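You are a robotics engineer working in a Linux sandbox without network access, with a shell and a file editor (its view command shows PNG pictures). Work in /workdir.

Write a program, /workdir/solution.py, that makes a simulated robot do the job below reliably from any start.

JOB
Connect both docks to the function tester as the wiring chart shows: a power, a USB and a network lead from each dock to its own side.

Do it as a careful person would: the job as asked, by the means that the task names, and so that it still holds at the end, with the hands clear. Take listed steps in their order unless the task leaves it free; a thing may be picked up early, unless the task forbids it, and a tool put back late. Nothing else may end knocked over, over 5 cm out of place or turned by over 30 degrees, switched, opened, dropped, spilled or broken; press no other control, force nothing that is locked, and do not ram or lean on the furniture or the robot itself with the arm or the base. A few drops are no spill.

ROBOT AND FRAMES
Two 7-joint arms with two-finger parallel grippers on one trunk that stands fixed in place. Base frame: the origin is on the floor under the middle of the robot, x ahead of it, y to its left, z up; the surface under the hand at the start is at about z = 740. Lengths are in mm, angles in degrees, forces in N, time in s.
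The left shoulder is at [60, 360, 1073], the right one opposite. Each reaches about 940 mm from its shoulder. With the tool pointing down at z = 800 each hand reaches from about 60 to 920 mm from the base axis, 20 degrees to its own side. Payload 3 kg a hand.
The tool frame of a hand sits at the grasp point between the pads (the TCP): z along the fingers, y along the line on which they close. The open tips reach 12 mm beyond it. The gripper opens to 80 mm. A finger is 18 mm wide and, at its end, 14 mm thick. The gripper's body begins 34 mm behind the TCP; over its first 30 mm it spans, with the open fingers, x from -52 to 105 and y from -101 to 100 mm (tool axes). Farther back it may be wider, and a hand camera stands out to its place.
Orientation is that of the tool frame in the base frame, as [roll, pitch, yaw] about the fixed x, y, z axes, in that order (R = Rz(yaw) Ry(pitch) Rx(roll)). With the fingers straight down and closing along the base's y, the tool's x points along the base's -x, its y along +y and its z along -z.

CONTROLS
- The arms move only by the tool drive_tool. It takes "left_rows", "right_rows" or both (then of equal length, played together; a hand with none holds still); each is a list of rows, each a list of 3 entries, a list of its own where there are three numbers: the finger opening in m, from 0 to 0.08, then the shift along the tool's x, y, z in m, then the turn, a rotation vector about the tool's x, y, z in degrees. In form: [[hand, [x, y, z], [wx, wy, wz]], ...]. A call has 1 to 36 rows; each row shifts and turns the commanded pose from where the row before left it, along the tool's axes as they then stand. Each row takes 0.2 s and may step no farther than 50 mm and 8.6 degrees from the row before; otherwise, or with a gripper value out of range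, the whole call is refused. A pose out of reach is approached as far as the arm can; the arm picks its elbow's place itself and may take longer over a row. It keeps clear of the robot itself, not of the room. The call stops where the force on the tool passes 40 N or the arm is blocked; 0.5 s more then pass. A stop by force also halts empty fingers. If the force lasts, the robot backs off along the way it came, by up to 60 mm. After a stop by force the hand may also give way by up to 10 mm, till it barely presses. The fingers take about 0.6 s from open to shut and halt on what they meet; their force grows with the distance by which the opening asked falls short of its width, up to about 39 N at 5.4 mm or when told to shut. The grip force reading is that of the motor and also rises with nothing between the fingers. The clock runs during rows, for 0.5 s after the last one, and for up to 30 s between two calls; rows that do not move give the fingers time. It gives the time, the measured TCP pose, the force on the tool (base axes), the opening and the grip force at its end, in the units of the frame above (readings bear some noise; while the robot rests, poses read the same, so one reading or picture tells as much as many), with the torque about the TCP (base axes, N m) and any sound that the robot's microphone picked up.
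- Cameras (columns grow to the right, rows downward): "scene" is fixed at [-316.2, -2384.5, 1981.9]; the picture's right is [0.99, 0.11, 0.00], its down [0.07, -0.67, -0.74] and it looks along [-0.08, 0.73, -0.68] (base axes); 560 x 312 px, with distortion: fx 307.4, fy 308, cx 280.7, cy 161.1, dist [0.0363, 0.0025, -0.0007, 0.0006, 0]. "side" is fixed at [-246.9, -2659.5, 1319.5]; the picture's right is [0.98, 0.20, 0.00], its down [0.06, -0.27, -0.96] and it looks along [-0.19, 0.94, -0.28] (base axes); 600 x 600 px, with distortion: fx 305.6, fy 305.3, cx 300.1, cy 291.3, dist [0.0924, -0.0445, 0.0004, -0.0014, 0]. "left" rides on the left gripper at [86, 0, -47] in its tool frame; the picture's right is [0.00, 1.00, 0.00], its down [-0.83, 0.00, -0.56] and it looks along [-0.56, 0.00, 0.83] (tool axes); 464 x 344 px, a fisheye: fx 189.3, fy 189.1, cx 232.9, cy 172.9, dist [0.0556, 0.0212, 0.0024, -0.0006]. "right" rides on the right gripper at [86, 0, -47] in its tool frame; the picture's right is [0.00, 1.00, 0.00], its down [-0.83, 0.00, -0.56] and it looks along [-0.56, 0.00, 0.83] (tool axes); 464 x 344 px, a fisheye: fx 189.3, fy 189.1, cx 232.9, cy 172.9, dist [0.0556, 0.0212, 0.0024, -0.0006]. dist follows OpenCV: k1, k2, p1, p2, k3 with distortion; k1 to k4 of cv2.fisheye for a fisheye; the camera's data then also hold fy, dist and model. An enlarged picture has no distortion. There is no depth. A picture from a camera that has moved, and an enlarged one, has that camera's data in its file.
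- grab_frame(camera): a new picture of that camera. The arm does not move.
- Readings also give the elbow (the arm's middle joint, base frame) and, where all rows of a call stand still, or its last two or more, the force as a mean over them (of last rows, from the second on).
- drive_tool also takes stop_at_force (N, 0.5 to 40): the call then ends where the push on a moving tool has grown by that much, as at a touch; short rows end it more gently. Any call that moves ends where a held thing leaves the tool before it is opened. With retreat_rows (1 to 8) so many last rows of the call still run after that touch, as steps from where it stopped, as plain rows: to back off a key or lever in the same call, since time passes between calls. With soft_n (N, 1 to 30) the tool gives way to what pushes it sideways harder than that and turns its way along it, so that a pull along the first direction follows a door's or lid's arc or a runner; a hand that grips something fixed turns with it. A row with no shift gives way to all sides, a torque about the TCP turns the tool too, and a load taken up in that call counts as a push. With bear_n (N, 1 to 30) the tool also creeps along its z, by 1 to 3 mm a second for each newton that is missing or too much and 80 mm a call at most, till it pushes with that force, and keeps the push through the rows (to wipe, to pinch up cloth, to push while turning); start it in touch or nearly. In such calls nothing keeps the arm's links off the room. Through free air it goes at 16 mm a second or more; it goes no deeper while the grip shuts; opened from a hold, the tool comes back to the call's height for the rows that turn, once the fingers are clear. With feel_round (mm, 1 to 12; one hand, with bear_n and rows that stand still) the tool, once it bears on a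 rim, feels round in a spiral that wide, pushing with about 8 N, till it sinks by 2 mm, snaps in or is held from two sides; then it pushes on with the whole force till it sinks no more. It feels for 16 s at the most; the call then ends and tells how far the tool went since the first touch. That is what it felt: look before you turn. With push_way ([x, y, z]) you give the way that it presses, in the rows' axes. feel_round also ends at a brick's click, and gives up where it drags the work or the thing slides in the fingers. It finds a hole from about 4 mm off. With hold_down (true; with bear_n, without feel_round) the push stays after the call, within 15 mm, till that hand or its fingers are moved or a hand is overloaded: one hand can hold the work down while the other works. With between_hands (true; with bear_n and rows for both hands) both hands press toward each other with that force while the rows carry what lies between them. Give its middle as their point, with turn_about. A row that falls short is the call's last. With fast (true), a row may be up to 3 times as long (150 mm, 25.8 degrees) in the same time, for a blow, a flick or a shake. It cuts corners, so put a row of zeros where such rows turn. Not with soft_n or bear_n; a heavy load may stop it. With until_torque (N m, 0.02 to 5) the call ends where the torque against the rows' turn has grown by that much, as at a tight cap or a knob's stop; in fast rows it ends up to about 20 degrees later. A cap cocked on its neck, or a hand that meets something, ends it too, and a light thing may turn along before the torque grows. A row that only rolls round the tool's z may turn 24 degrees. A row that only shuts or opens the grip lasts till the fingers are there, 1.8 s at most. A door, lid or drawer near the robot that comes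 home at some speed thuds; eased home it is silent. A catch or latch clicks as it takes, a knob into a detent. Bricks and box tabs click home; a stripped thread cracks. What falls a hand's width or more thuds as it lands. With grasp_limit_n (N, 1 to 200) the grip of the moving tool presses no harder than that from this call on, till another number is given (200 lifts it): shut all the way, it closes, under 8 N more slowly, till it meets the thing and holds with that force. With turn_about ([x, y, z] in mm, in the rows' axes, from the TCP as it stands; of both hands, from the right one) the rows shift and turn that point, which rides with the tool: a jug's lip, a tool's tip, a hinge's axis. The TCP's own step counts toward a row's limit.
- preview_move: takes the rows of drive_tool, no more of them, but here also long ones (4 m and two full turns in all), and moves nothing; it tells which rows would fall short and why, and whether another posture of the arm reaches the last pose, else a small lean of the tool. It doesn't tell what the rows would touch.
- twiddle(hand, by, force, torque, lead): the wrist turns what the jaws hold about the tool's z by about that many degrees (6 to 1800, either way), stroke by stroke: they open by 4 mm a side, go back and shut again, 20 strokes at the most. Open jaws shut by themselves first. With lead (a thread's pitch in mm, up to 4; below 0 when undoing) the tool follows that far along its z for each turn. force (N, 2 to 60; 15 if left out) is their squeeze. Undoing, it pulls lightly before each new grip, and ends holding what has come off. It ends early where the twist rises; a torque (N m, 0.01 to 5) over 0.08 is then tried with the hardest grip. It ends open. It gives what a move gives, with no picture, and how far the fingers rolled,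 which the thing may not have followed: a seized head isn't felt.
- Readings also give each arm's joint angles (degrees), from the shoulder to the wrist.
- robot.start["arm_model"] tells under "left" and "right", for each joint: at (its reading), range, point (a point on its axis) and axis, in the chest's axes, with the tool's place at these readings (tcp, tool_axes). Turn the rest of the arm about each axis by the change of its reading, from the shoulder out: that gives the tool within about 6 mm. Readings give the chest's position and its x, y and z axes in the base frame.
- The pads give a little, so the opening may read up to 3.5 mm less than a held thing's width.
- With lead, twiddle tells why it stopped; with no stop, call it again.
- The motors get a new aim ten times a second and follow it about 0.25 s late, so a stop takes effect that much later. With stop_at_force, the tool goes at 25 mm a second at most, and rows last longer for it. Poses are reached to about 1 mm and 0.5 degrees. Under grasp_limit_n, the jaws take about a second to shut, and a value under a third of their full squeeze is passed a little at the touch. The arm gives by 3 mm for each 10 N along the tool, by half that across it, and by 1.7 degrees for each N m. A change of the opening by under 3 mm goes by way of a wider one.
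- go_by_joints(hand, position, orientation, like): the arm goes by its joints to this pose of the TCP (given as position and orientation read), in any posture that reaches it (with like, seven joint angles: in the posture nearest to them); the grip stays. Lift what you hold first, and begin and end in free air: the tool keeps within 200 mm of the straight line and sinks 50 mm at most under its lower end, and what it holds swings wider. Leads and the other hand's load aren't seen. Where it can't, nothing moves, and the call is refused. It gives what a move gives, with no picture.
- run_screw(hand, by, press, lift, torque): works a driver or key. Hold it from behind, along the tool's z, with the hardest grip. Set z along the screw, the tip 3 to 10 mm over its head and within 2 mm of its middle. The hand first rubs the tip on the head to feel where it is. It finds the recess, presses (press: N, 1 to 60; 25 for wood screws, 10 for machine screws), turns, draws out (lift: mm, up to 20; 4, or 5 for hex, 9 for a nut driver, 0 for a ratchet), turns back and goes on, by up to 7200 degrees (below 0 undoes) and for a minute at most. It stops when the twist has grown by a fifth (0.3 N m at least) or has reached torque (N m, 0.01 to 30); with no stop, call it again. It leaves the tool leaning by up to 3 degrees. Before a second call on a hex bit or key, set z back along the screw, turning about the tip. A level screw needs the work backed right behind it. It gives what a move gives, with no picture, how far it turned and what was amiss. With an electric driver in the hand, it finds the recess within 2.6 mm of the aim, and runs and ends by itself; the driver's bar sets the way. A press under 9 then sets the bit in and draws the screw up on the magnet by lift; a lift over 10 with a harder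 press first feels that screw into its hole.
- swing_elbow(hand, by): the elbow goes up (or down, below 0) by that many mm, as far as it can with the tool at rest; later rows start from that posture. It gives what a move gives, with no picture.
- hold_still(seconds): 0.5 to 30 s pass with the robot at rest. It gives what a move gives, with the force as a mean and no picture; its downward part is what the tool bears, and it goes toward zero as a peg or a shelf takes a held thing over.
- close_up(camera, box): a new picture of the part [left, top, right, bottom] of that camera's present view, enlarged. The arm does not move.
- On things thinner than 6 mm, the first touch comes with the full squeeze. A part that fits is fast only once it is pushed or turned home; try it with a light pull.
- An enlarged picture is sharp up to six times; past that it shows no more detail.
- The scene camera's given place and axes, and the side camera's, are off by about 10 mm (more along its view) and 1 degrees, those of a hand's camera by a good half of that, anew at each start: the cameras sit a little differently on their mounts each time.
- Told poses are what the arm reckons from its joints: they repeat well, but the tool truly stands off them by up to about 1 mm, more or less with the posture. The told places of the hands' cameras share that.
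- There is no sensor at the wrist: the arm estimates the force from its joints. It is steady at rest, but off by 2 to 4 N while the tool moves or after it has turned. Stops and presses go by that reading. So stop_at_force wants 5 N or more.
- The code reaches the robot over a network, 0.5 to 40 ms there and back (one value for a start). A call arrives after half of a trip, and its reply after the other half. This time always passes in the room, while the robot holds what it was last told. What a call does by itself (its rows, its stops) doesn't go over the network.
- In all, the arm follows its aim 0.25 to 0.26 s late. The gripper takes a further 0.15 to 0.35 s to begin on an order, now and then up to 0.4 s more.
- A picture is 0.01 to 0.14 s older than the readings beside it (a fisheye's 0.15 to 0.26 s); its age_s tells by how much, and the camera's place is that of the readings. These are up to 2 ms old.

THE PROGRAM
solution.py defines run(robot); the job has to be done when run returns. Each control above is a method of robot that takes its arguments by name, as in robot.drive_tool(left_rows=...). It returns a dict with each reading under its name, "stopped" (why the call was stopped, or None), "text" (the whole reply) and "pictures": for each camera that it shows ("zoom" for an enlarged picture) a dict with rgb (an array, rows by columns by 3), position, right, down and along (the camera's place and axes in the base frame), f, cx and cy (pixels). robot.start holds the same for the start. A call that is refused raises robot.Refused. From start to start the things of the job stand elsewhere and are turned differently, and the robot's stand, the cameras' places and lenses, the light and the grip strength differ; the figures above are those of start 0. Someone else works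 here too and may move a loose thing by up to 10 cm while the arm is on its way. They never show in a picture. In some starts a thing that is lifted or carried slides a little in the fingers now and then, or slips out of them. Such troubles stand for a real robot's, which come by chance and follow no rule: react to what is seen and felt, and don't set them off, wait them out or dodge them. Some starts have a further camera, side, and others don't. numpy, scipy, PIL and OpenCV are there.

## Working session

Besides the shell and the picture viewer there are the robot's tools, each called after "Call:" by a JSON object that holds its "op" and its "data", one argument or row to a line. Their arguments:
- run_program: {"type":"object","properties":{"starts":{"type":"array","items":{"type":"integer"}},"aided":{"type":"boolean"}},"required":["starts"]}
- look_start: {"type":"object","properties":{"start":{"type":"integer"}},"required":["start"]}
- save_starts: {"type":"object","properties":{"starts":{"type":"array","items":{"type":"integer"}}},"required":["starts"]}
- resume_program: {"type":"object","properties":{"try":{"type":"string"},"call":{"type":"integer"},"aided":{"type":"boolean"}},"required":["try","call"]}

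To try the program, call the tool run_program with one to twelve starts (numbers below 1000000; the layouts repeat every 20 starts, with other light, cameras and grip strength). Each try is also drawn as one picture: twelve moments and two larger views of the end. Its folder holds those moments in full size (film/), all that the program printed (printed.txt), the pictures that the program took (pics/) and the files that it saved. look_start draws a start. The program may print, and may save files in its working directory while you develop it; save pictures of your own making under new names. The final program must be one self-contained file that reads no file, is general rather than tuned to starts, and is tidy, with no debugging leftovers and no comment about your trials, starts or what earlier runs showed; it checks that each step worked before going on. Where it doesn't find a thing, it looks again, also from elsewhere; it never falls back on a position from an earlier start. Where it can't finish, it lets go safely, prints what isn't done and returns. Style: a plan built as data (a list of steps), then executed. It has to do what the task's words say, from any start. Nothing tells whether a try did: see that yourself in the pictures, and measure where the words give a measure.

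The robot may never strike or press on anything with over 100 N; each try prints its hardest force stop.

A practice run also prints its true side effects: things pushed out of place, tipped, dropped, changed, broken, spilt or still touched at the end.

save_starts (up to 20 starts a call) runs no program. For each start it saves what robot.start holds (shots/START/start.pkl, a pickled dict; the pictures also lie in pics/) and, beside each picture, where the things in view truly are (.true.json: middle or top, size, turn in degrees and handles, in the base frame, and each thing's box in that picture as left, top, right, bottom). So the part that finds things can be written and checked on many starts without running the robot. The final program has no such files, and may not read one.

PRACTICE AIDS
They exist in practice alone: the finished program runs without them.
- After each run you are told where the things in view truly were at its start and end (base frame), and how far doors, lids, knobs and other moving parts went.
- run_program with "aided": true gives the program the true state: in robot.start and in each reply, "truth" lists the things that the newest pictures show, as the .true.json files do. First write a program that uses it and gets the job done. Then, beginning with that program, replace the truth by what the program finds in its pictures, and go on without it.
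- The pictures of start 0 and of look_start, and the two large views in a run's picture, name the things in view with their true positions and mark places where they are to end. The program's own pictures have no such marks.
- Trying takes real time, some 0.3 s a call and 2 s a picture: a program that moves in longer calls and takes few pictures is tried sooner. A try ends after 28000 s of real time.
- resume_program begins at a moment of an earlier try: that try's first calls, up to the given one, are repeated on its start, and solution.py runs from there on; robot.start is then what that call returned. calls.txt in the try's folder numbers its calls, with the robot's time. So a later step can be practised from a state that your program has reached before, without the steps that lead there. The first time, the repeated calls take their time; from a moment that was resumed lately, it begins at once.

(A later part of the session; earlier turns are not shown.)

```bash
cd /workdir && sed -n 1,420p src/p4.py
```

```text
# ---------------------------------------------------------------- leads on the mat

class Lead:
    """One side's lead of one kind, with its sockets and its loose plugs as they were last seen."""

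    def __init__(self, hand, kind):
        self.hand, self.kind, self.side = hand, kind, SIDES[hand]
        self.sockets = [self.side * y for y in kind.sockets]
        self.empty = list(self.sockets)
        self.plugs = []    # one for each empty socket; one that was not seen scores 0
        self.berth = None  # where its plugs are laid out, from right to left
        self.failed = []   # grasps that have led nowhere
        self.handled = 0   # how often it was reached for

    def __str__(self):
        return "%s %s lead" % (self.hand, self.kind.name)

    def unseen_plug(self, panel, y):
        return Plug(self.kind, panel.point(-80, y, self.kind.body[2] / 2 - SOCKET_HEIGHT), panel.yaw, 0.0)

    def covers(self, panel, plug):
        """How far a plug, with room for the fingers at its sides, reaches under the arc of this lead."""
        room = np.vstack([corners((-14, 6), 48, 0), (24, 0, 0)]) @ turn("z", plug.yaw).T
        x, y, _ = np.moveaxis(panel.local(plug.middle[..., None, :] + room), -1, 0)
        depth, across, half = x + self.kind.sag, abs(y - np.mean(self.sockets)), np.ptp(self.sockets) / 2
        slope = (half - 25) / (self.kind.sag - 65)
        return np.min([depth, half - across, (25 + slope * depth - across) / np.hypot(1, slope)], axis=0).max(-1)

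    def lies_on(self, other):
        return any(crossing.on_top for mine in self.plugs for theirs in other.plugs for crossing in crossings(mine, theirs))


def crowding(first, second):
    """How much two plugs, each with the cable behind it, are in the way of gripping each other."""
    total = 0.0
    for one, other in ((first, second), (second, first)):
        along, across, _ = np.moveaxis((other.middle - one.middle) @ turn("z", one.yaw), -1, 0)
        total = total + np.maximum(0, 40 - np.hypot(along - np.clip(along, -130, 25), across))
    return total


def next_shift(places, berth):
    """Which of a lead's two plugs to move toward its berth, and where to; all in the panel's frame.

    One plug never gets far ahead of its mate or close to it, or the cable would kink.
    """
    errors, shifts = (berth - places) * (1, 1, 0), []
    for index, outward in ((0, -1), (1, 1)):
        lag = errors[1 - index]
        ahead = lag * 85 / max(np.linalg.norm(lag), 85)
        ahead[1] = outward * max(outward * ahead[1], -10)
        gain = np.linalg.norm(errors[index]) - np.linalg.norm(lag - ahead)
        shifts.append((gain, index, berth[index] - lag + ahead))
    gain, index, wish = max(shifts, key=lambda shift: shift[0])
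    return (index, wish) if gain > 12 and (abs(errors[:, :2]) > (22, 16)).any() else None


def places_across(panel, plug, other, crossing, others):
    """Where a plug can lie so that its cable no longer crosses that of another plug, the best place first."""
    side = -np.sign(wrapped(plug.course[crossing.mine].yaw - other.course[crossing.theirs].yaw))
    pivot = min(crossing.mine + 4, len(plug.course) - 1)
    length = plug.kind.body[0] / 2 + LINK * (pivot + 1)
    stations = [(link.point, link.yaw) for link in other.course[:crossing.theirs]]
    stations += [(other.middle + ahead * heading(other.yaw), other.yaw) for ahead in range(-15, 60, 5)]
    places = [Plug(plug.kind, np.array([*(point + side * gap * heading(yaw + 90))[:2], plug.middle[2]]), yaw, plug.score)
              for point, yaw in stations for gap in (26, 32, 38)]

    def cost(place):
        slack = length - np.linalg.norm(place.middle - plug.course[pivot].point)
        return (max(slack / 50, -slack / 15) + max(0, panel.local(place.middle)[0] + 70) / 10
                + sum(crowding(place, one) / 20 + max(0, 48 - apart(place, one)) / 8 for one in others))

    return sorted(places, key=cost)


def pair_misfit(first, second):
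    """How unlike two plugs lie to the two ends of a lead that is laid out in a U."""
    along, across, _ = (second.middle - first.middle) @ turn("z", first.yaw)
    return abs(along) + abs(abs(across) - SPAN) + abs(wrapped(first.yaw - second.yaw)) / 2


def apart(first, second):
    return np.linalg.norm((first.middle - second.middle)[:2])


def merged(plugs):
    """The best sighting of each plug."""
    kept = []
    for plug in sorted(plugs, key=lambda plug: -min(plug.score, 1.3) - len(plug.course) / 500):
        if all(other.kind is not plug.kind or apart(plug, other) > 16 for other in kept):
            kept.append(plug)
    return kept


def matched(known, ranges, seen):
    """For each known plug the sighting within its range that fits it best, or None."""
    costs = np.ones((len(known), len(seen) + len(known)))
    for (row, old), (column, new) in product(enumerate(known), enumerate(seen)):
        ruled_out = old.kind is not new.kind or apart(old, new) > ranges[row]
        costs[row, column] = apart(old, new) / 500 + 3 * max(0, 1.15 - new.score) + 9 * ruled_out
    return [seen[column] if column < len(seen) else None for column in linear_sum_assignment(costs)[1]]


# ---------------------------------------------------------------- the job

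# Views of the sockets for calibration: y aimed at, half width shown, distance, yaw, elevation, tilt, roll.
SURVEY_VIEWS = ((140, 135, 260, 0, 38, 15, 0), (140, 135, 220, 25, 35, 15, 0), (140, 135, 220, -25, 35, 15, 0),
                (140, 135, 220, 0, 35, 15, 20), (140, 135, 220, 0, 35, 15, -20), (140, 135, 210, 0, 50, -10, 0),
                (70, 55, 170, 0, 28, 20, 0), (220, 55, 170, 0, 28, 20, 0))

# Places of the camera over an arm's own half of the mat (x, y, height); the first two cover most of it.
LOOKOUTS = ((-190, 60, 290), (-190, 280, 290), (-40, 340, 290), (-130, 170, 250), (-130, -60, 290), (-200, 380, 250))


class Job:
    """The actions of the plan; each takes an arm and a lead, and raises Trouble where it fails."""

    def __init__(self, robot):
        self.arms = {hand: Arm(robot, hand) for hand in SIDES}
        self.leads = [Lead(hand, kind) for hand in ("right", "left") for kind in KINDS.values()]
        self.panel = None
        self.active = None   # the arm that is at work; the other is parked
        self.sightings = []  # loose plugs seen before any lead was touched

    def seated(self):
        return {y: lead.kind for lead in self.leads for y in lead.sockets if y not in lead.empty}

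    def connected(self):
        return [lead for lead in self.leads if not lead.empty]

    # ------------------------------------------------------------ moving about

    def room(self, arm, pose, opening):
        """The gap between the hand at a pose and the fixtures or the seated plugs."""
        plugs = [((-kind.body[0] - 6, 0), (y - kind.body[1] / 2, y + kind.body[1] / 2), SOCKET_HEIGHT + kind.body[2] / 2)
                 for y, kind in self.seated().items()]
        return clearance(arm.panel, FIXTURES + plugs, pose, opening)

    def is_clear(self, arm, poses, opening, margin=1.0):
        way = [poses[0]] + [pose for leg in zip(poses, poses[1:]) for pose in waypoints(*leg, 12.0, 6.0)]
        return all(self.room(arm, pose, opening) > margin for pose in way)

    def fly(self, arm, pose):
        """Takes the empty hand to a pose, above the height of the devices."""
        floor = (self.panel.mat_z if self.panel else BENCH_Z) + 150
        way = [shifted(end, (floor - end.position[2]) * UP) for end in (arm.aim, pose) if end.position[2] < floor - 5]
        arm.travel(*way, pose)

    def park(self, arm, _):
        middle = self.panel.origin[1] if self.panel else 0.0
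        self.fly(arm, Pose(np.array([400.0, middle + 340 * arm.side, 1220.0]), tool_axes()))

    def take(self, hand):
        """The arm of one side, with the other one out of its way."""
        if self.active is not self.arms[hand]:
            self.park(next(arm for arm in self.arms.values() if arm.hand != hand), None)
            self.active = self.arms[hand]
        return self.active

    def look_from(self, arm, poses, points):
        """An enlarged picture of some points from the first of the poses that the arm reaches, or None."""
        for pose in poses:
            if arm.reaches(pose):
                self.fly(arm, pose)
                arm.settle()
                return arm.look_at(points)
        return None

    def down_at(self, spot, rotation):
        """The pose over a spot where the fingertips are just clear of the mat, by both arms' measure."""
        mat_z = np.mean([arm.panel.mat_z for arm in self.arms.values()])
        return Pose(np.array([*spot[:2], mat_z + abs(rotation[2]) @ (9, 0, 12) + 0.7]), rotation)

    def lower(self, arm, spot):
        """Lets the fingertips down to the mat, or to just above whatever they meet."""
        goal = self.down_at(spot, arm.aim.rotation).position
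        if (arm.slide(goal + 16 * UP, step=5, stop_at_force=9)
                or arm.slide(goal, step=1.5, rest=1, stop_at_force=6)):
            arm.slide(np.array([*spot[:2], arm.pose.position[2] + 0.7]), rest=1)

    def let_go(self, arm):
        """Lays down whatever the hand holds and lifts the hand clear of the leads."""
        if not all(arm.panel for arm in self.arms.values()):
            return
        x, y, z = arm.panel.local(arm.pose.position)
        if arm.is_loaded() and z > TIP + 8 - SOCKET_HEIGHT:
            if x > -60 and abs(y) < 320:
                arm.slide(arm.panel.point(-60, y, z), step=5, stop_at_force=15)
            self.lower(arm, arm.aim.position)
        if arm.opening == 0:
            arm.grip(min(arm.width + 8, 40.0))
        rise = arm.panel.mat_z + 100 - arm.aim.position[2]
        if rise > 0:
            arm.slide(arm.aim.position + rise * UP, step=8, stop_at_force=20)

    # ------------------------------------------------------------ looking

    def survey(self, arm, _):
        """Finds the sockets and measures how the arm's camera sits."""
        rough = self.panel or self.search_panel(arm)
        arm.chain.elbow_room = rough.origin[1] + WALL - 125 if arm.side > 0 else 520.0
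        views = []
        for y, half, distance, yaw, elevation, tilt, roll in SURVEY_VIEWS:
            middle = rough.point(0, arm.side * y)
            pose = aimed(middle, distance, rough.yaw + arm.side * yaw, elevation, tilt, arm.side * roll)
            if arm.reaches(pose):
                arm.travel(pose)
                arm.settle()
                views.append(arm.look_at(middle + corners([0], 2 * half, 40) @ rough.axes.T))
        arm.mount, arm.panel = calibrate(views, rough, arm.side)
        self.panel = arm.panel
        arm.grip(30.0)

    def search_panel(self, arm):
        for x, y, z, tilt in ((420, 60, 960, 18), (460, 150, 980, 15), (400, 0, 1020, 12)):
            arm.travel(Pose(np.array([x, arm.side * y, z], float), tool_axes(0, tilt)))
            arm.settle()
            try:
                return locate_panel(arm.look())
            except Trouble:
                continue
        raise Trouble("the sockets were not found")

    def overviews(self, arm, lookouts):
        """Yields the loose plugs that are in sight from one lookout after the other."""
        for x, y, height in lookouts:
            spot = arm.panel.point(x, arm.side * y, height)
            middle = arm.panel.point(x + 60, arm.side * y, -SOCKET_HEIGHT)
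            view = self.look_from(arm, [aimed(spot, 0, arm.panel.yaw, 90, tilt) for tilt in (-8, -16)],
                                  middle + corners((-150, 150), 300, 0) @ arm.panel.axes.T)
            if view:
                yield self.loose_plugs(Chart(arm.panel, view, middle, 220))

    def loose_plugs(self, chart):
        return [plug for kind in KINDS.values() for plug in chart.plugs(kind, [
            chart.panel.point(x, y) for y, other in self.seated().items() if other is kind for x in (-10, -30)])]

    def take_stock(self, arm, _):
        """Notes where the plugs lie on the arm's half of the mat."""
        for _, plugs in zip(range(3), self.overviews(arm, LOOKOUTS)):
            self.sightings = merged(self.sightings + [plug for plug in plugs if plug.score > 0.95])

    def share_out(self):
        """Pairs the sighted plugs into leads and gives each side those nearer to it."""
        for kind in KINDS.values():
            plugs, groups = [plug for plug in self.sightings if plug.kind is kind][:4], []
            while len(plugs) > 1:
                pair = min(combinations(plugs, 2), key=lambda pair: pair_misfit(*pair))
                if pair_misfit(*pair) > 60:
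                    break
                groups.append(list(pair))
                plugs = [plug for plug in plugs if plug is not pair[0] and plug is not pair[1]]
            groups = (groups + [[plug] for plug in plugs if plug.score > SURE])[:2]
            for lead in [lead for lead in self.leads if lead.kind is kind]:
                outward = [lead.side * self.panel.local(group[0].middle)[1] for group in groups]
                mine = groups[np.argmax(outward)] if len(groups) == 2 or sum(outward) > 0 else []
                lead.plugs = (mine + [plug._replace(score=0.0) for plug in mine]
                              + [lead.unseen_plug(self.panel, y) for y in lead.sockets])[:2]
                note("stock", lead, brief(self.panel, lead.plugs))

    def ranked(self, lead):
        """The places of a lead's loose plugs in the panel's frame; it sorts them from right to left."""
        lead.plugs.sort(key=lambda plug: self.panel.local(plug.middle)[1])
        return self.panel.local(np.array([plug.middle for plug in lead.plugs]))

    def look_round(self, arm, lead):
        """Looks over the mat till a lead's loose plugs are in sight, and notes where the plugs lie."""
        x, y, _ = self.ranked(lead).mean(0)
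        slots = [(other, index) for other in self.leads for index in range(len(other.plugs))]
        known, seen = [other.plugs[index] for other, index in slots], []
        lookout = (np.clip(x - 90, -200, -110), np.clip(arm.side * y, 0, 320), 290)
        for plugs in self.overviews(arm, (lookout,) + LOOKOUTS):
            seen = merged(seen + plugs)
            now = matched(known, [500 if other is lead else 130 for other, _ in slots], seen)
            for (other, index), old, new in zip(slots, known, now):
                other.plugs[index] = new or (old._replace(score=0.0) if other is lead else old)
            if all(plug.score > SURE for plug in lead.plugs):
                break
        note("==", lead, lead.empty, brief(arm.panel, lead.plugs))
        if not any(plug.score for plug in lead.plugs):
            raise Trouble("no loose plug of the %s was found" % lead)

    def examine(self, arm, lead, index):
        """Takes a close look at a plug from above; returns a chart of what lies round it."""
        plug = lead.plugs[index]
        middle = plug.middle - 30 * heading(plug.yaw)
        view = self.look_from(arm, [aimed(plug.middle, 225, arm.panel.yaw, elevation, tilt) for elevation, tilt
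                                    in ((82, -15), (72, -5), (88, -25), (65, 5))], middle + corners((-80, 80), 160, 0))
        if view is None:
            raise Trouble("the plug lies out of reach")
        chart = Chart(arm.panel, view, middle, 110)
        alike = [other for other in self.loose_plugs(chart) if other.kind is plug.kind]
        same = min((other for other in alike if apart(plug, other) < 20),
                   key=lambda other: apart(plug, other) - 30 * other.score, default=None)
        if same is None:
            raise Trouble("the plug is no longer where it was")
        fitted = fit_plug(chart, same, [other for other in alike if other is not same and other.score > 0.95])
        lead.plugs[index] = fitted
        return chart

    # ------------------------------------------------------------ picking up and laying down

    def hindrances(self, chart, plug):
        """Maps of what a finger lands on at what cost, and of the cables that do not belong to a plug."""
        body = chart.covered_by(plug, 2.0)
        cables = chart.cables * ~body
        under = 6 * cables + 60 * chart.covered_by(plug, 0.0)
        for other in self.loose_plugs(chart):
            if other.score > 1 and apart(plug, other) > 8:
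                under += 60 * chart.covered_by(other, 1.0)
        for link in plug.course[:24]:
            cables[np.linalg.norm((chart.points - link.point)[..., :2], axis=-1) < 6] *= link.shown < HIDDEN
        for y, kind in self.seated().items():  # near its socket a cable hangs in the air; a finger would unplug it
            hanging = chart.tints[kind.name] * cables * (np.hypot(chart.x + 30, chart.y - y) < 55)
            under += 200 * cv2.dilate(np.float32(hanging > 0.6), np.ones((5, 5)))
        return under, cables

    def best_grasp(self, arm, lead, chart, plug, for_plugging):
        """The reachable grasp with the least in the way of the fingers, or None."""
        course, width = plug.course[:22], plug.kind.body[1]
        under, foreign = self.hindrances(chart, plug)
        holds = [(abs(back - HOLD_BACK) / 2, plug.middle - back * heading(plug.yaw), plug.yaw, width)
                 for back in (HOLD_BACK, HOLD_BACK + 3)]
        swings, tilts = (0, 8, 16, 24), (TILT,)
        if not for_plugging:
            misses = sum(old.thickness != CABLE for old in lead.failed)
            holds = [(misses + extra, holds[0][1], plug.yaw + 180 * extra, width) for extra in (0, 1)]
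            on_top = all(link.shown > HIDDEN for link in course)
            for number, (point, yaw, _) in list(enumerate(course))[2::2]:
                in_arc = any(arc.covers(self.panel, Plug(plug.kind, point, yaw, 0)) > 0 for arc in self.connected())
                holds += [(2 + number / 8 + in_arc, point, yaw, CABLE)] * (on_top or not in_arc)
            swings, tilts = (0, 12, 24, 36, 48, 60), (5, 20, -10)
        grasps = []
        for (cost, spot, yaw, thickness), swing, slack in product(holds, np.union1d(swings, np.negative(swings)), (12, 8, 4.5)):
            opening = slack + (thickness + 18 * np.sin(np.radians(abs(swing)))) / np.cos(np.radians(swing))

            def share(layer, inner, outer):
                across = np.linspace(inner, outer, 10)
                return chart.at(layer, patch(spot, yaw + swing, np.arange(-9, 14), np.r_[across, -across])).mean()

            cost += (abs(swing) / 16 + (12 - slack) / 15 + share(under, opening / 2, opening / 2 + 16)
                     + (80 * share(foreign, 1, opening / 2) if thickness == CABLE else
                        (60 if self.seated() else 20) * share(foreign, thickness / 2 + 2, opening / 2)))
            for tilt in tilts if opening < 75 else ():
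                pose = self.down_at(spot, tool_axes(yaw + swing, tilt))
                again = sum(np.linalg.norm(pose.position - old.pose.position) < 6 and abs(old.opening - opening) < 2
                            for old in lead.failed)
                grasps.append(Grasp(cost + abs(tilt - tilts[0]) / 20 + again, pose, opening, thickness))
        for grasp in sorted(grasps, key=lambda grasp: grasp.cost):
            above = shifted(grasp.pose, 55 * UP)
            if grasp.cost > (4 if for_plugging else 7 + lead.handled / 2):
                break
            if (self.room(arm, grasp.pose, grasp.opening) > 2.5
                    and self.is_clear(arm, [grasp.pose, above], grasp.opening, 2.5)
                    and self.is_clear(arm, [above, shifted(above, 80 * UP)], grasp.opening, 5)
                    and arm.reaches(grasp.pose, above)):
                return grasp
        return None

    def pick_up(self, arm, lead, index, grasp):
        lead.failed.append(grasp)
        arm.grip(grasp.opening)
        self.fly(arm, shifted(grasp.pose, 55 * UP))
        self.lower(arm, grasp.pose.position)
        arm.grip(0.0)
        note("  grasp: cost %.1f open %.0f yaw %.0f z %.1f width %.1f" % (grasp.cost, grasp.opening, tool_yaw(grasp.pose.rotation), arm.pose.position[2] - grasp.pose.position[2], arm.width))
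        if not arm.holds(grasp.thickness):
            raise Trouble("the fingers shut to %.1f mm instead of %.0f mm" % (arm.width, grasp.thickness))
        plug = lead.plugs[index]
        swing = wrapped(2 * (tool_yaw(grasp.pose.rotation) - plug.yaw)) / 2  # the shutting jaws have turned it
        middle = grasp.pose.position + turn("z", swing) @ (plug.middle - grasp.pose.position)
        lead.plugs[index] = plug._replace(middle=middle, yaw=plug.yaw + swing)

    def carry(self, arm, goal):
        """Lifts what the hand holds and takes it to a pose, by a way that keeps the hand off the devices."""
        start = arm.aim
        for rise, retreat in ((55, 0), (85, 0), (55, 40), (85, 60), (130, 0), (130, 80)):
            lifted = shifted(start, max(self.down_at(*start).position[2] + rise - start.position[2], 0) * UP)
            turned = Pose(lifted.position - retreat * arm.panel.inward, goal.rotation)
            over = shifted(goal, (lifted.position[2] - goal.position[2]) * UP)
            way = [lifted] + [turned] * (retreat > 0) + [over] * (rise > 100) + [goal]
            if self.is_clear(arm, way, arm.width, 9) and arm.reaches(*way):
                break
        else:
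            raise Trouble("there is no clear way to carry the plug")
        if arm.slide(lifted.position, step=5, stop_at_force=10) and arm.is_loaded():
            raise Trouble("the lead is caught")
        if arm.is_loaded():
            arm.travel(*way[1:])
        if not arm.is_loaded():
            raise Trouble("the lead slipped from the fingers")

    def places_near(self, lead, index, wish):
        """Yields open places where a plug can be picked up for plugging in, those nearest to a wished place first."""
        arm, plug = self.arms[lead.hand], lead.plugs[index]
        askew = wrapped(plug.yaw - self.panel.yaw)
        x, y = (grid.ravel() for grid in np.meshgrid(wish[0] + np.arange(-120, 121, 8), wish[1] + np.arange(-96, 97, 8)))
        grid = Plug(plug.kind, self.panel.point(x, y, plug.middle[2] - self.panel.origin[2]),
                    plug.yaw - np.clip(askew, -80, 80), plug.score)
        costs = np.hypot(x - wish[0], y - wish[1]) / 20
        costs += sum(np.maximum(0, arc.covers(self.panel, grid) + 10) / 5 for arc in self.connected())
        costs += sum(crowding(grid, one) / 20 for other in self.leads for one in other.plugs if one is not plug)
        allowed = (x > -215) & (x < -45)
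        if len(lead.plugs) == 2:
            own, mate = self.panel.local(np.array([plug.middle, lead.plugs[1 - index].middle]))[:, 1]
            allowed &= (y - mate) * np.sign(own - mate) > 25
        for socket in set(lead.sockets) - set(lead.empty):
            allowed &= (np.hypot(x + 30, y - socket) < 250) & ((y - socket) * np.sign(lead.empty[0] - socket) > -20)
        for middle in grid.middle[allowed][np.argsort(costs[allowed])]:
            pose = self.down_at(middle - 10 * arm.panel.inward, tool_axes(arm.panel.yaw, TILT))
            if self.room(arm, pose, 30) > 4 and arm.reaches(pose):
                yield grid._replace(middle=middle)

    def lay_down(self, arm, lead, index, grasp, places):
        """Lays a held plug down at the first of the places that the hand can get to."""
        plug = lead.plugs[index]
        for place in places:
            spin = turn("z", place.yaw - plug.yaw)
            goal = Pose(place.middle + spin @ (grasp.pose.position - plug.middle), spin @ grasp.pose.rotation)
```

```bash
cd /workdir && sed -n 420,730p src/p4.py
```

```text
            goal = Pose(place.middle + spin @ (grasp.pose.position - plug.middle), spin @ grasp.pose.rotation)
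            above = shifted(goal, 55 * UP)
            if self.room(arm, goal, 30) > 4 and arm.panel.local(goal.position)[0] > -270 and arm.reaches(goal, above):
                note("  lay down at", brief(arm.panel, [place]))
                self.carry(arm, above)
                lead.plugs[index] = place
                return self.let_go(arm)
        raise Trouble("there is no open place for the plug")

    def move_plug(self, arm, lead, choices, places=None):
        """Moves a plug over the mat, by its body or else by its cable; choices are (index, chart, wished place)."""
        grasps = [(self.best_grasp(arm, lead, chart, lead.plugs[index], False), index, wish) for index, chart, wish in choices]
        grasp, index, wish = min(grasps, key=lambda choice: choice[0].cost if choice[0] else np.inf)
        if grasp is None:
            raise Trouble("the %s cannot be gripped safely" % lead)
        x, y, _ = arm.panel.local(lead.plugs[index].middle)
        note("  move", lead, brief(arm.panel, [lead.plugs[index]]), "by", grasp.thickness, "at", np.linalg.norm((grasp.pose.position - lead.plugs[index].middle)[:2]).round())
        self.pick_up(arm, lead, index, grasp)
        if grasp.thickness == CABLE and x > -60 and abs(y) < 280:  # out from under the sockets
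            arm.slide(arm.aim.position - 25 * arm.panel.inward + 8 * UP, step=5, stop_at_force=8)
        self.lay_down(arm, lead, index, grasp, places or self.places_near(lead, index, wish))
        lead.failed.clear()

    # ------------------------------------------------------------ sorting the leads out

    def next_swap(self):
        """Where two leads are hooked into each other: the upper plug at their first crossing, or None."""
        swaps = []
        for lead, other in permutations(self.leads, 2):
            if lead.lies_on(other) and other.lies_on(lead):
                for index, plug in enumerate(lead.plugs):
                    met = [(crossing, end) for end in other.plugs for crossing in crossings(plug, end)]
                    crossing, end = min(met, key=lambda pair: 3 * pair[0].mine + pair[0].theirs, default=(None, None))
                    if crossing and crossing.on_top:
                        swaps.append((crossing.mine + crossing.theirs, lead, index, end, crossing))
        return min(swaps, key=lambda swap: swap[0])[1:] if swaps else None

    def unhook(self, *_):
        """Lifts plugs back over the cables they cross, till no lead is hooked into another."""
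        for _ in range(6):
            swap = self.next_swap()
            if swap is None:
                return
            lead, index, end, crossing = swap
            others = [plug for other in self.leads for plug in other.plugs if plug is not lead.plugs[index]]
            note("unhook", lead, crossing)
            self.shift(self.take(lead.hand), lead, index, None,
                       places_across(self.panel, lead.plugs[index], end, crossing, others))

    def shift(self, arm, lead, index, wish, places=None):
        """Moves one plug and looks at what came of it."""
        try:
            self.move_plug(arm, lead, [(index, self.examine(arm, lead, index), wish)], places)
        finally:
            self.let_go(arm)
            self.look_round(arm, lead)

    def allot_berths(self):
        """Gives each side's leads three places side by side, and orders the leads for connecting.

        The middle one is connected first; no lead's arc then covers the plugs of another.
        """
        order = []
        for arm in (self.arms["right"], self.arms["left"]):
            inner, between, outer = sorted((lead for lead in self.leads if lead.hand == arm.hand),
                                           key=lambda lead: arm.side * self.ranked(lead)[:, 1].mean())
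            beyond = between.kind.sockets[1] + 60
            for lead, low, high in ((between, (-140, 136), (-80, 154)), (outer, (-150, beyond), (-120, beyond + 12)),
                                    (inner, (-190, 50), (-160, 56))):
                x, y = np.clip(self.ranked(lead).mean(0)[:2] * (1, arm.side), low, high) * (1, arm.side)
                while min(np.linalg.norm((self.panel.point(x, y + half) - arm.chain.points[0])[:2])
                          for half in (-SPAN / 2, SPAN / 2)) < NEAREST:
                    x += 5
                lead.berth = np.array([(x, y - SPAN / 2, 0), (x, y + SPAN / 2, 0)])
                order.append(lead)
                note("berth", lead, round(x), round(y))
        self.leads = order

    def astray(self):
        """The leads that are not in their berths; first those that lie on top and whose berth is free."""
        def hindrance(lead):
            slots = [Plug(lead.kind, self.panel.point(*place), self.panel.yaw, 0) for place in lead.berth]
            return sum(3 * other.lies_on(lead) + sum(crowding(*pair) for pair in product(slots, other.plugs)) / 60
                       for other in waiting if other is not lead) + 0.3 * (lead.hand != hand)

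        waiting = [lead for lead in self.leads if next_shift(self.ranked(lead), lead.berth)]
        order, hand = [], self.active.hand
        while waiting:
            order.append(min(waiting, key=hindrance))
            waiting.remove(order[-1])
            hand = order[-1].hand
        return order

    def lay_out(self, arm, lead):
        """Brings a lead to its berth, one plug at a time."""
        self.look_round(arm, lead)
        for _ in range(6):
            shift = next_shift(self.ranked(lead), lead.berth)
            if shift is None:
                return
            self.shift(arm, lead, *shift)

    # ------------------------------------------------------------ plugging in

    def home_pose(self, arm, kind, socket, height, pitch=0.0):
        """Where the hand is when a plug is seated that it holds with this height of the tip and this pitch."""
        tip = np.array([HOLD_BACK + kind.body[0] / 2 + kind.nose[0], 0.0, height])
        offset = arm.panel.axes @ turn("y", pitch) @ tip
        return Pose(arm.panel.point(kind.nose[0], socket) - offset, tool_axes(arm.panel.yaw, TILT - pitch))

    def line_up(self, arm, kind, socket, height):
        """Brings the held plug before its socket, measures how it sits in the fingers and returns the home pose."""
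        home, inward, shots = self.home_pose(arm, kind, socket, height), arm.panel.inward, []
        for back, rise in ((45, 27), (24, 14), (15, 0)):
            pose = shifted(home, rise * UP - (kind.nose[0] + back) * inward)
            if not shots:
                self.carry(arm, pose)
            elif arm.slide(pose.position, step=5, rest=1, stop_at_force=12):
                raise Trouble("the way to the socket is blocked")
            frame = arm.pose.position + (corners((-12, 20), 26, 30) + (height - 2) * UP) @ held_frame(arm.pose).T
            shots.append((arm.look_at(frame), arm.pose))
        if not arm.holds(kind.body[1]):
            raise Trouble("the plug has slipped in the fingers")
        height, pitch = measure_held(shots, kind, height) or (height, 0.0)
        for left_over in (2.0, 4.0, 6.0):
            home = self.home_pose(arm, kind, socket, height, pitch - np.clip(pitch, -left_over, left_over))
            if abs(pitch) < 12 and clearance(arm.panel, FIXTURES, home, kind.body[1]) > 1:
                return home
        raise Trouble("the plug sits askew in the fingers")

    def push_home(self, arm, kind, home):
        """Pushes the held plug into the socket, feeling for it if need be; tells whether it snapped in."""
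        inward, snaps = arm.panel.inward, arm.snaps
        arm.slide(home.position - (kind.nose[0] + 5) * inward, home.rotation, step=3, rest=1, stop_at_force=10)
        arm.slide(home.position + 4 * inward, step=0.8, rest=1, stop_at_force=12)
        note("  push:", (arm.panel.local(arm.pose.position) - arm.panel.local(home.position)).round(1), arm.snaps > snaps, arm.force)
        if arm.snaps == snaps:
            arm.bear(inward, 13, feel_round=4)
            note("  feel:", (arm.panel.local(arm.pose.position) - arm.panel.local(home.position)).round(1), arm.snaps > snaps, arm.force)
        if arm.snaps > snaps or (home.position - arm.pose.position) @ inward < kind.nose[0] - 3:
            arm.bear(inward, 17)
            note("  bear:", (arm.panel.local(arm.pose.position) - arm.panel.local(home.position)).round(1), arm.snaps > snaps, arm.force)
        return arm.snaps > snaps

    def release(self, arm, kind):
        """Takes the push off a seated plug, opens and lifts the hand away."""
        arm.slide(arm.pose.position - 0.3 * arm.panel.inward, rest=1)
        arm.grip(kind.body[1] + 5)
        arm.slide(arm.aim.position + 55 * UP - 12 * arm.panel.inward, step=8)

    def insert(self, arm, kind, socket):
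        height = kind.body[2] / 2 - min(arm.pose.position[2] - arm.panel.mat_z, TIP + 6)
        for _ in range(2):
            if self.push_home(arm, kind, self.line_up(arm, kind, socket, height)):
                return
            arm.slide(arm.pose.position - 22 * arm.panel.inward, step=3)
        raise Trouble("the plug did not snap in")

    def next_moves(self, lead):
        """Which plug may go into which socket now, best first; a plug never passes its mate, or the cable would kink."""
        places, sockets = self.ranked(lead)[:, 1], sorted(lead.empty)
        if len(sockets) == 1:
            return [(0, sockets[0])]
        passing = (sockets[0] - places[1], places[0] - sockets[1])
        indices = sorted((index for index in (0, 1) if lead.plugs[index].score), key=passing.__getitem__)
        return [(index, sockets[index]) for index in indices if index == indices[0] or passing[index] < -30]

    def plug_in(self, arm, lead):
        """Plugs one end of a lead in, or moves it to where it can be picked up for that."""
        kind, awkward = lead.kind, []
        for index, socket in self.next_moves(lead):
            chart = self.examine(arm, lead, index)
            plug = lead.plugs[index]
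            x, y, _ = self.panel.local(plug.middle)
            wish = (np.clip(x, -170, -115), y + np.clip(socket - y, -30, 30))
            tries = sum(np.linalg.norm(old.pose.position - plug.middle) < 30 for old in lead.failed)
            grasp = self.best_grasp(arm, lead, chart, plug, True) if tries < 2 else None
            note(" plug", brief(arm.panel, [plug]), "->", socket, grasp and round(grasp.cost, 1))
            if grasp:
                break
            awkward.append((index, chart, wish))
        else:
            return self.move_plug(arm, lead, awkward)
        self.pick_up(arm, lead, index, grasp)
        try:
            self.insert(arm, kind, socket)
        except Trouble:
            if arm.is_loaded():
                self.lay_down(arm, lead, index, grasp, self.places_near(lead, index, wish))
            raise
        lead.empty.remove(socket)
        lead.plugs.pop(index)
        lead.failed.clear()
        self.release(arm, kind)

    def connect(self, arm, lead):
        """Plugs both ends of a lead in; before that it moves any lead away that has strayed under its arc."""
        while lead.empty:
            lead.handled += 1
            if lead.handled > 24:
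                raise Trouble("no way was found to plug it in")
            self.look_round(arm, lead)
            strays = [other for other in self.leads if other is not lead and len(other.empty) == 2
                      and any(lead.covers(self.panel, plug) > 6 for plug in other.plugs)]
            if strays and len(lead.empty) == 2 and lead.handled < 3:
                self.lay_out(arm, strays[0])
            else:
                self.plug_in(arm, lead)

    # ------------------------------------------------------------ checking

    def reseat(self, arm, kind, socket, gap):
        """Grips a plug in its socket and pushes it home; tells whether there was one."""
        hold = shifted(self.home_pose(arm, kind, socket, kind.body[2] / 2 - TIP - 1), -gap * arm.panel.inward)
        arm.grip(kind.body[1] + 6)
        self.fly(arm, shifted(hold, 45 * UP - 10 * arm.panel.inward))
        arm.slide(hold.position, step=3, rest=1, stop_at_force=8)
        arm.grip(0.0)
        there = arm.holds(kind.body[1])
        if there:
            arm.slide(hold.position + (gap + 3) * arm.panel.inward, step=0.8, rest=1, stop_at_force=12)
            arm.bear(arm.panel.inward, 17)
        self.release(arm, kind)
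        return there

    def inspect(self, arm, _):
        """Looks at every plug of one side from above, and puts right what has come loose."""
        leads, gaps = [lead for lead in self.leads if lead.hand == arm.hand], {}
        for y in KINDS["USB"].sockets:
            middle = arm.panel.point(-8, arm.side * y)
            view = self.look_from(arm, [aimed(middle, 205, arm.panel.yaw, elevation, tilt) for elevation, tilt
                                        in ((90, -12), (90, 0), (86, 4), (84, 8))],
                                  middle + corners((-80, 10), 110, 0) @ arm.panel.axes.T)
            if view is None:
                raise Trouble("the sockets cannot be seen from above")
            gaps.update({socket: seating_gap(view, arm.panel, kind, socket)
                         for socket, kind in self.seated().items() if abs(socket - arm.side * y) < 40})
        note("inspect", gaps)
        loose = [socket for socket, gap in gaps.items() if gap is None or gap > 0.8]
        if not loose and not any(lead.empty for lead in leads):
            return
        for lead in leads:
            for socket in set(loose) & set(lead.sockets):
                if not self.reseat(arm, lead.kind, socket, min(gaps[socket] or 0.0, lead.kind.nose[0])):
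                    lead.empty.append(socket)
                    lead.plugs.append(lead.unseen_plug(arm.panel, socket))
            self.connect(arm, lead)
        raise Trouble("not every plug was seen in its seat")


# ---------------------------------------------------------------- the plan

def survey_plan(_):
    return [Step(action, hand, None, 3) for hand in SIDES for action in ("survey", "take_stock")]


def unhooking_plan(job):
    return [Step("unhook", job.active.hand, None, 3)]


def laying_plan(job):
    return [Step("lay_out", lead.hand, lead, 4) for lead in job.astray()]


def wiring_plan(job):
    plan = []
    for hand in ("right", "left"):
        plan += [Step("connect", hand, lead, 12) for lead in job.leads if lead.hand == hand]
        plan += [Step("inspect", hand, None, 5)]
    return plan + [Step("inspect", "right", None, 5), Step("park", "right", None, 3)]


def execute(job, plan):
    """Carries out the steps, letting go safely after each failed try; returns the steps that never worked."""
    undone = []
    for step in plan:
        for _ in range(step.tries):
            try:
                getattr(job, step.action)(job.take(step.hand), step.lead)
                break
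            except Trouble as trouble:
                print("%s %s: %s" % (step.action, step.lead or step.hand, trouble))
            try:
                job.let_go(job.active)
            except Trouble as trouble:
                print("letting go: %s" % trouble)
        else:
            undone.append(step)
    return undone


def run(robot):
    job = Job(robot)
    note_job(job)
    undone = execute(job, survey_plan(job))
    if all(arm.panel for arm in job.arms.values()):
        job.share_out()
        job.allot_berths()
        for make_plan in (unhooking_plan, laying_plan, unhooking_plan, laying_plan, wiring_plan):
            undone = execute(job, make_plan(job))
    remarks = ["the %s is not plugged in" % lead for lead in job.leads if lead.empty]
    remarks += ["%s %s" % (step.action, step.hand) for step in undone if step.lead is None]
    print("Not done: " + "; ".join(remarks) if remarks else "All six leads are plugged in.")
```

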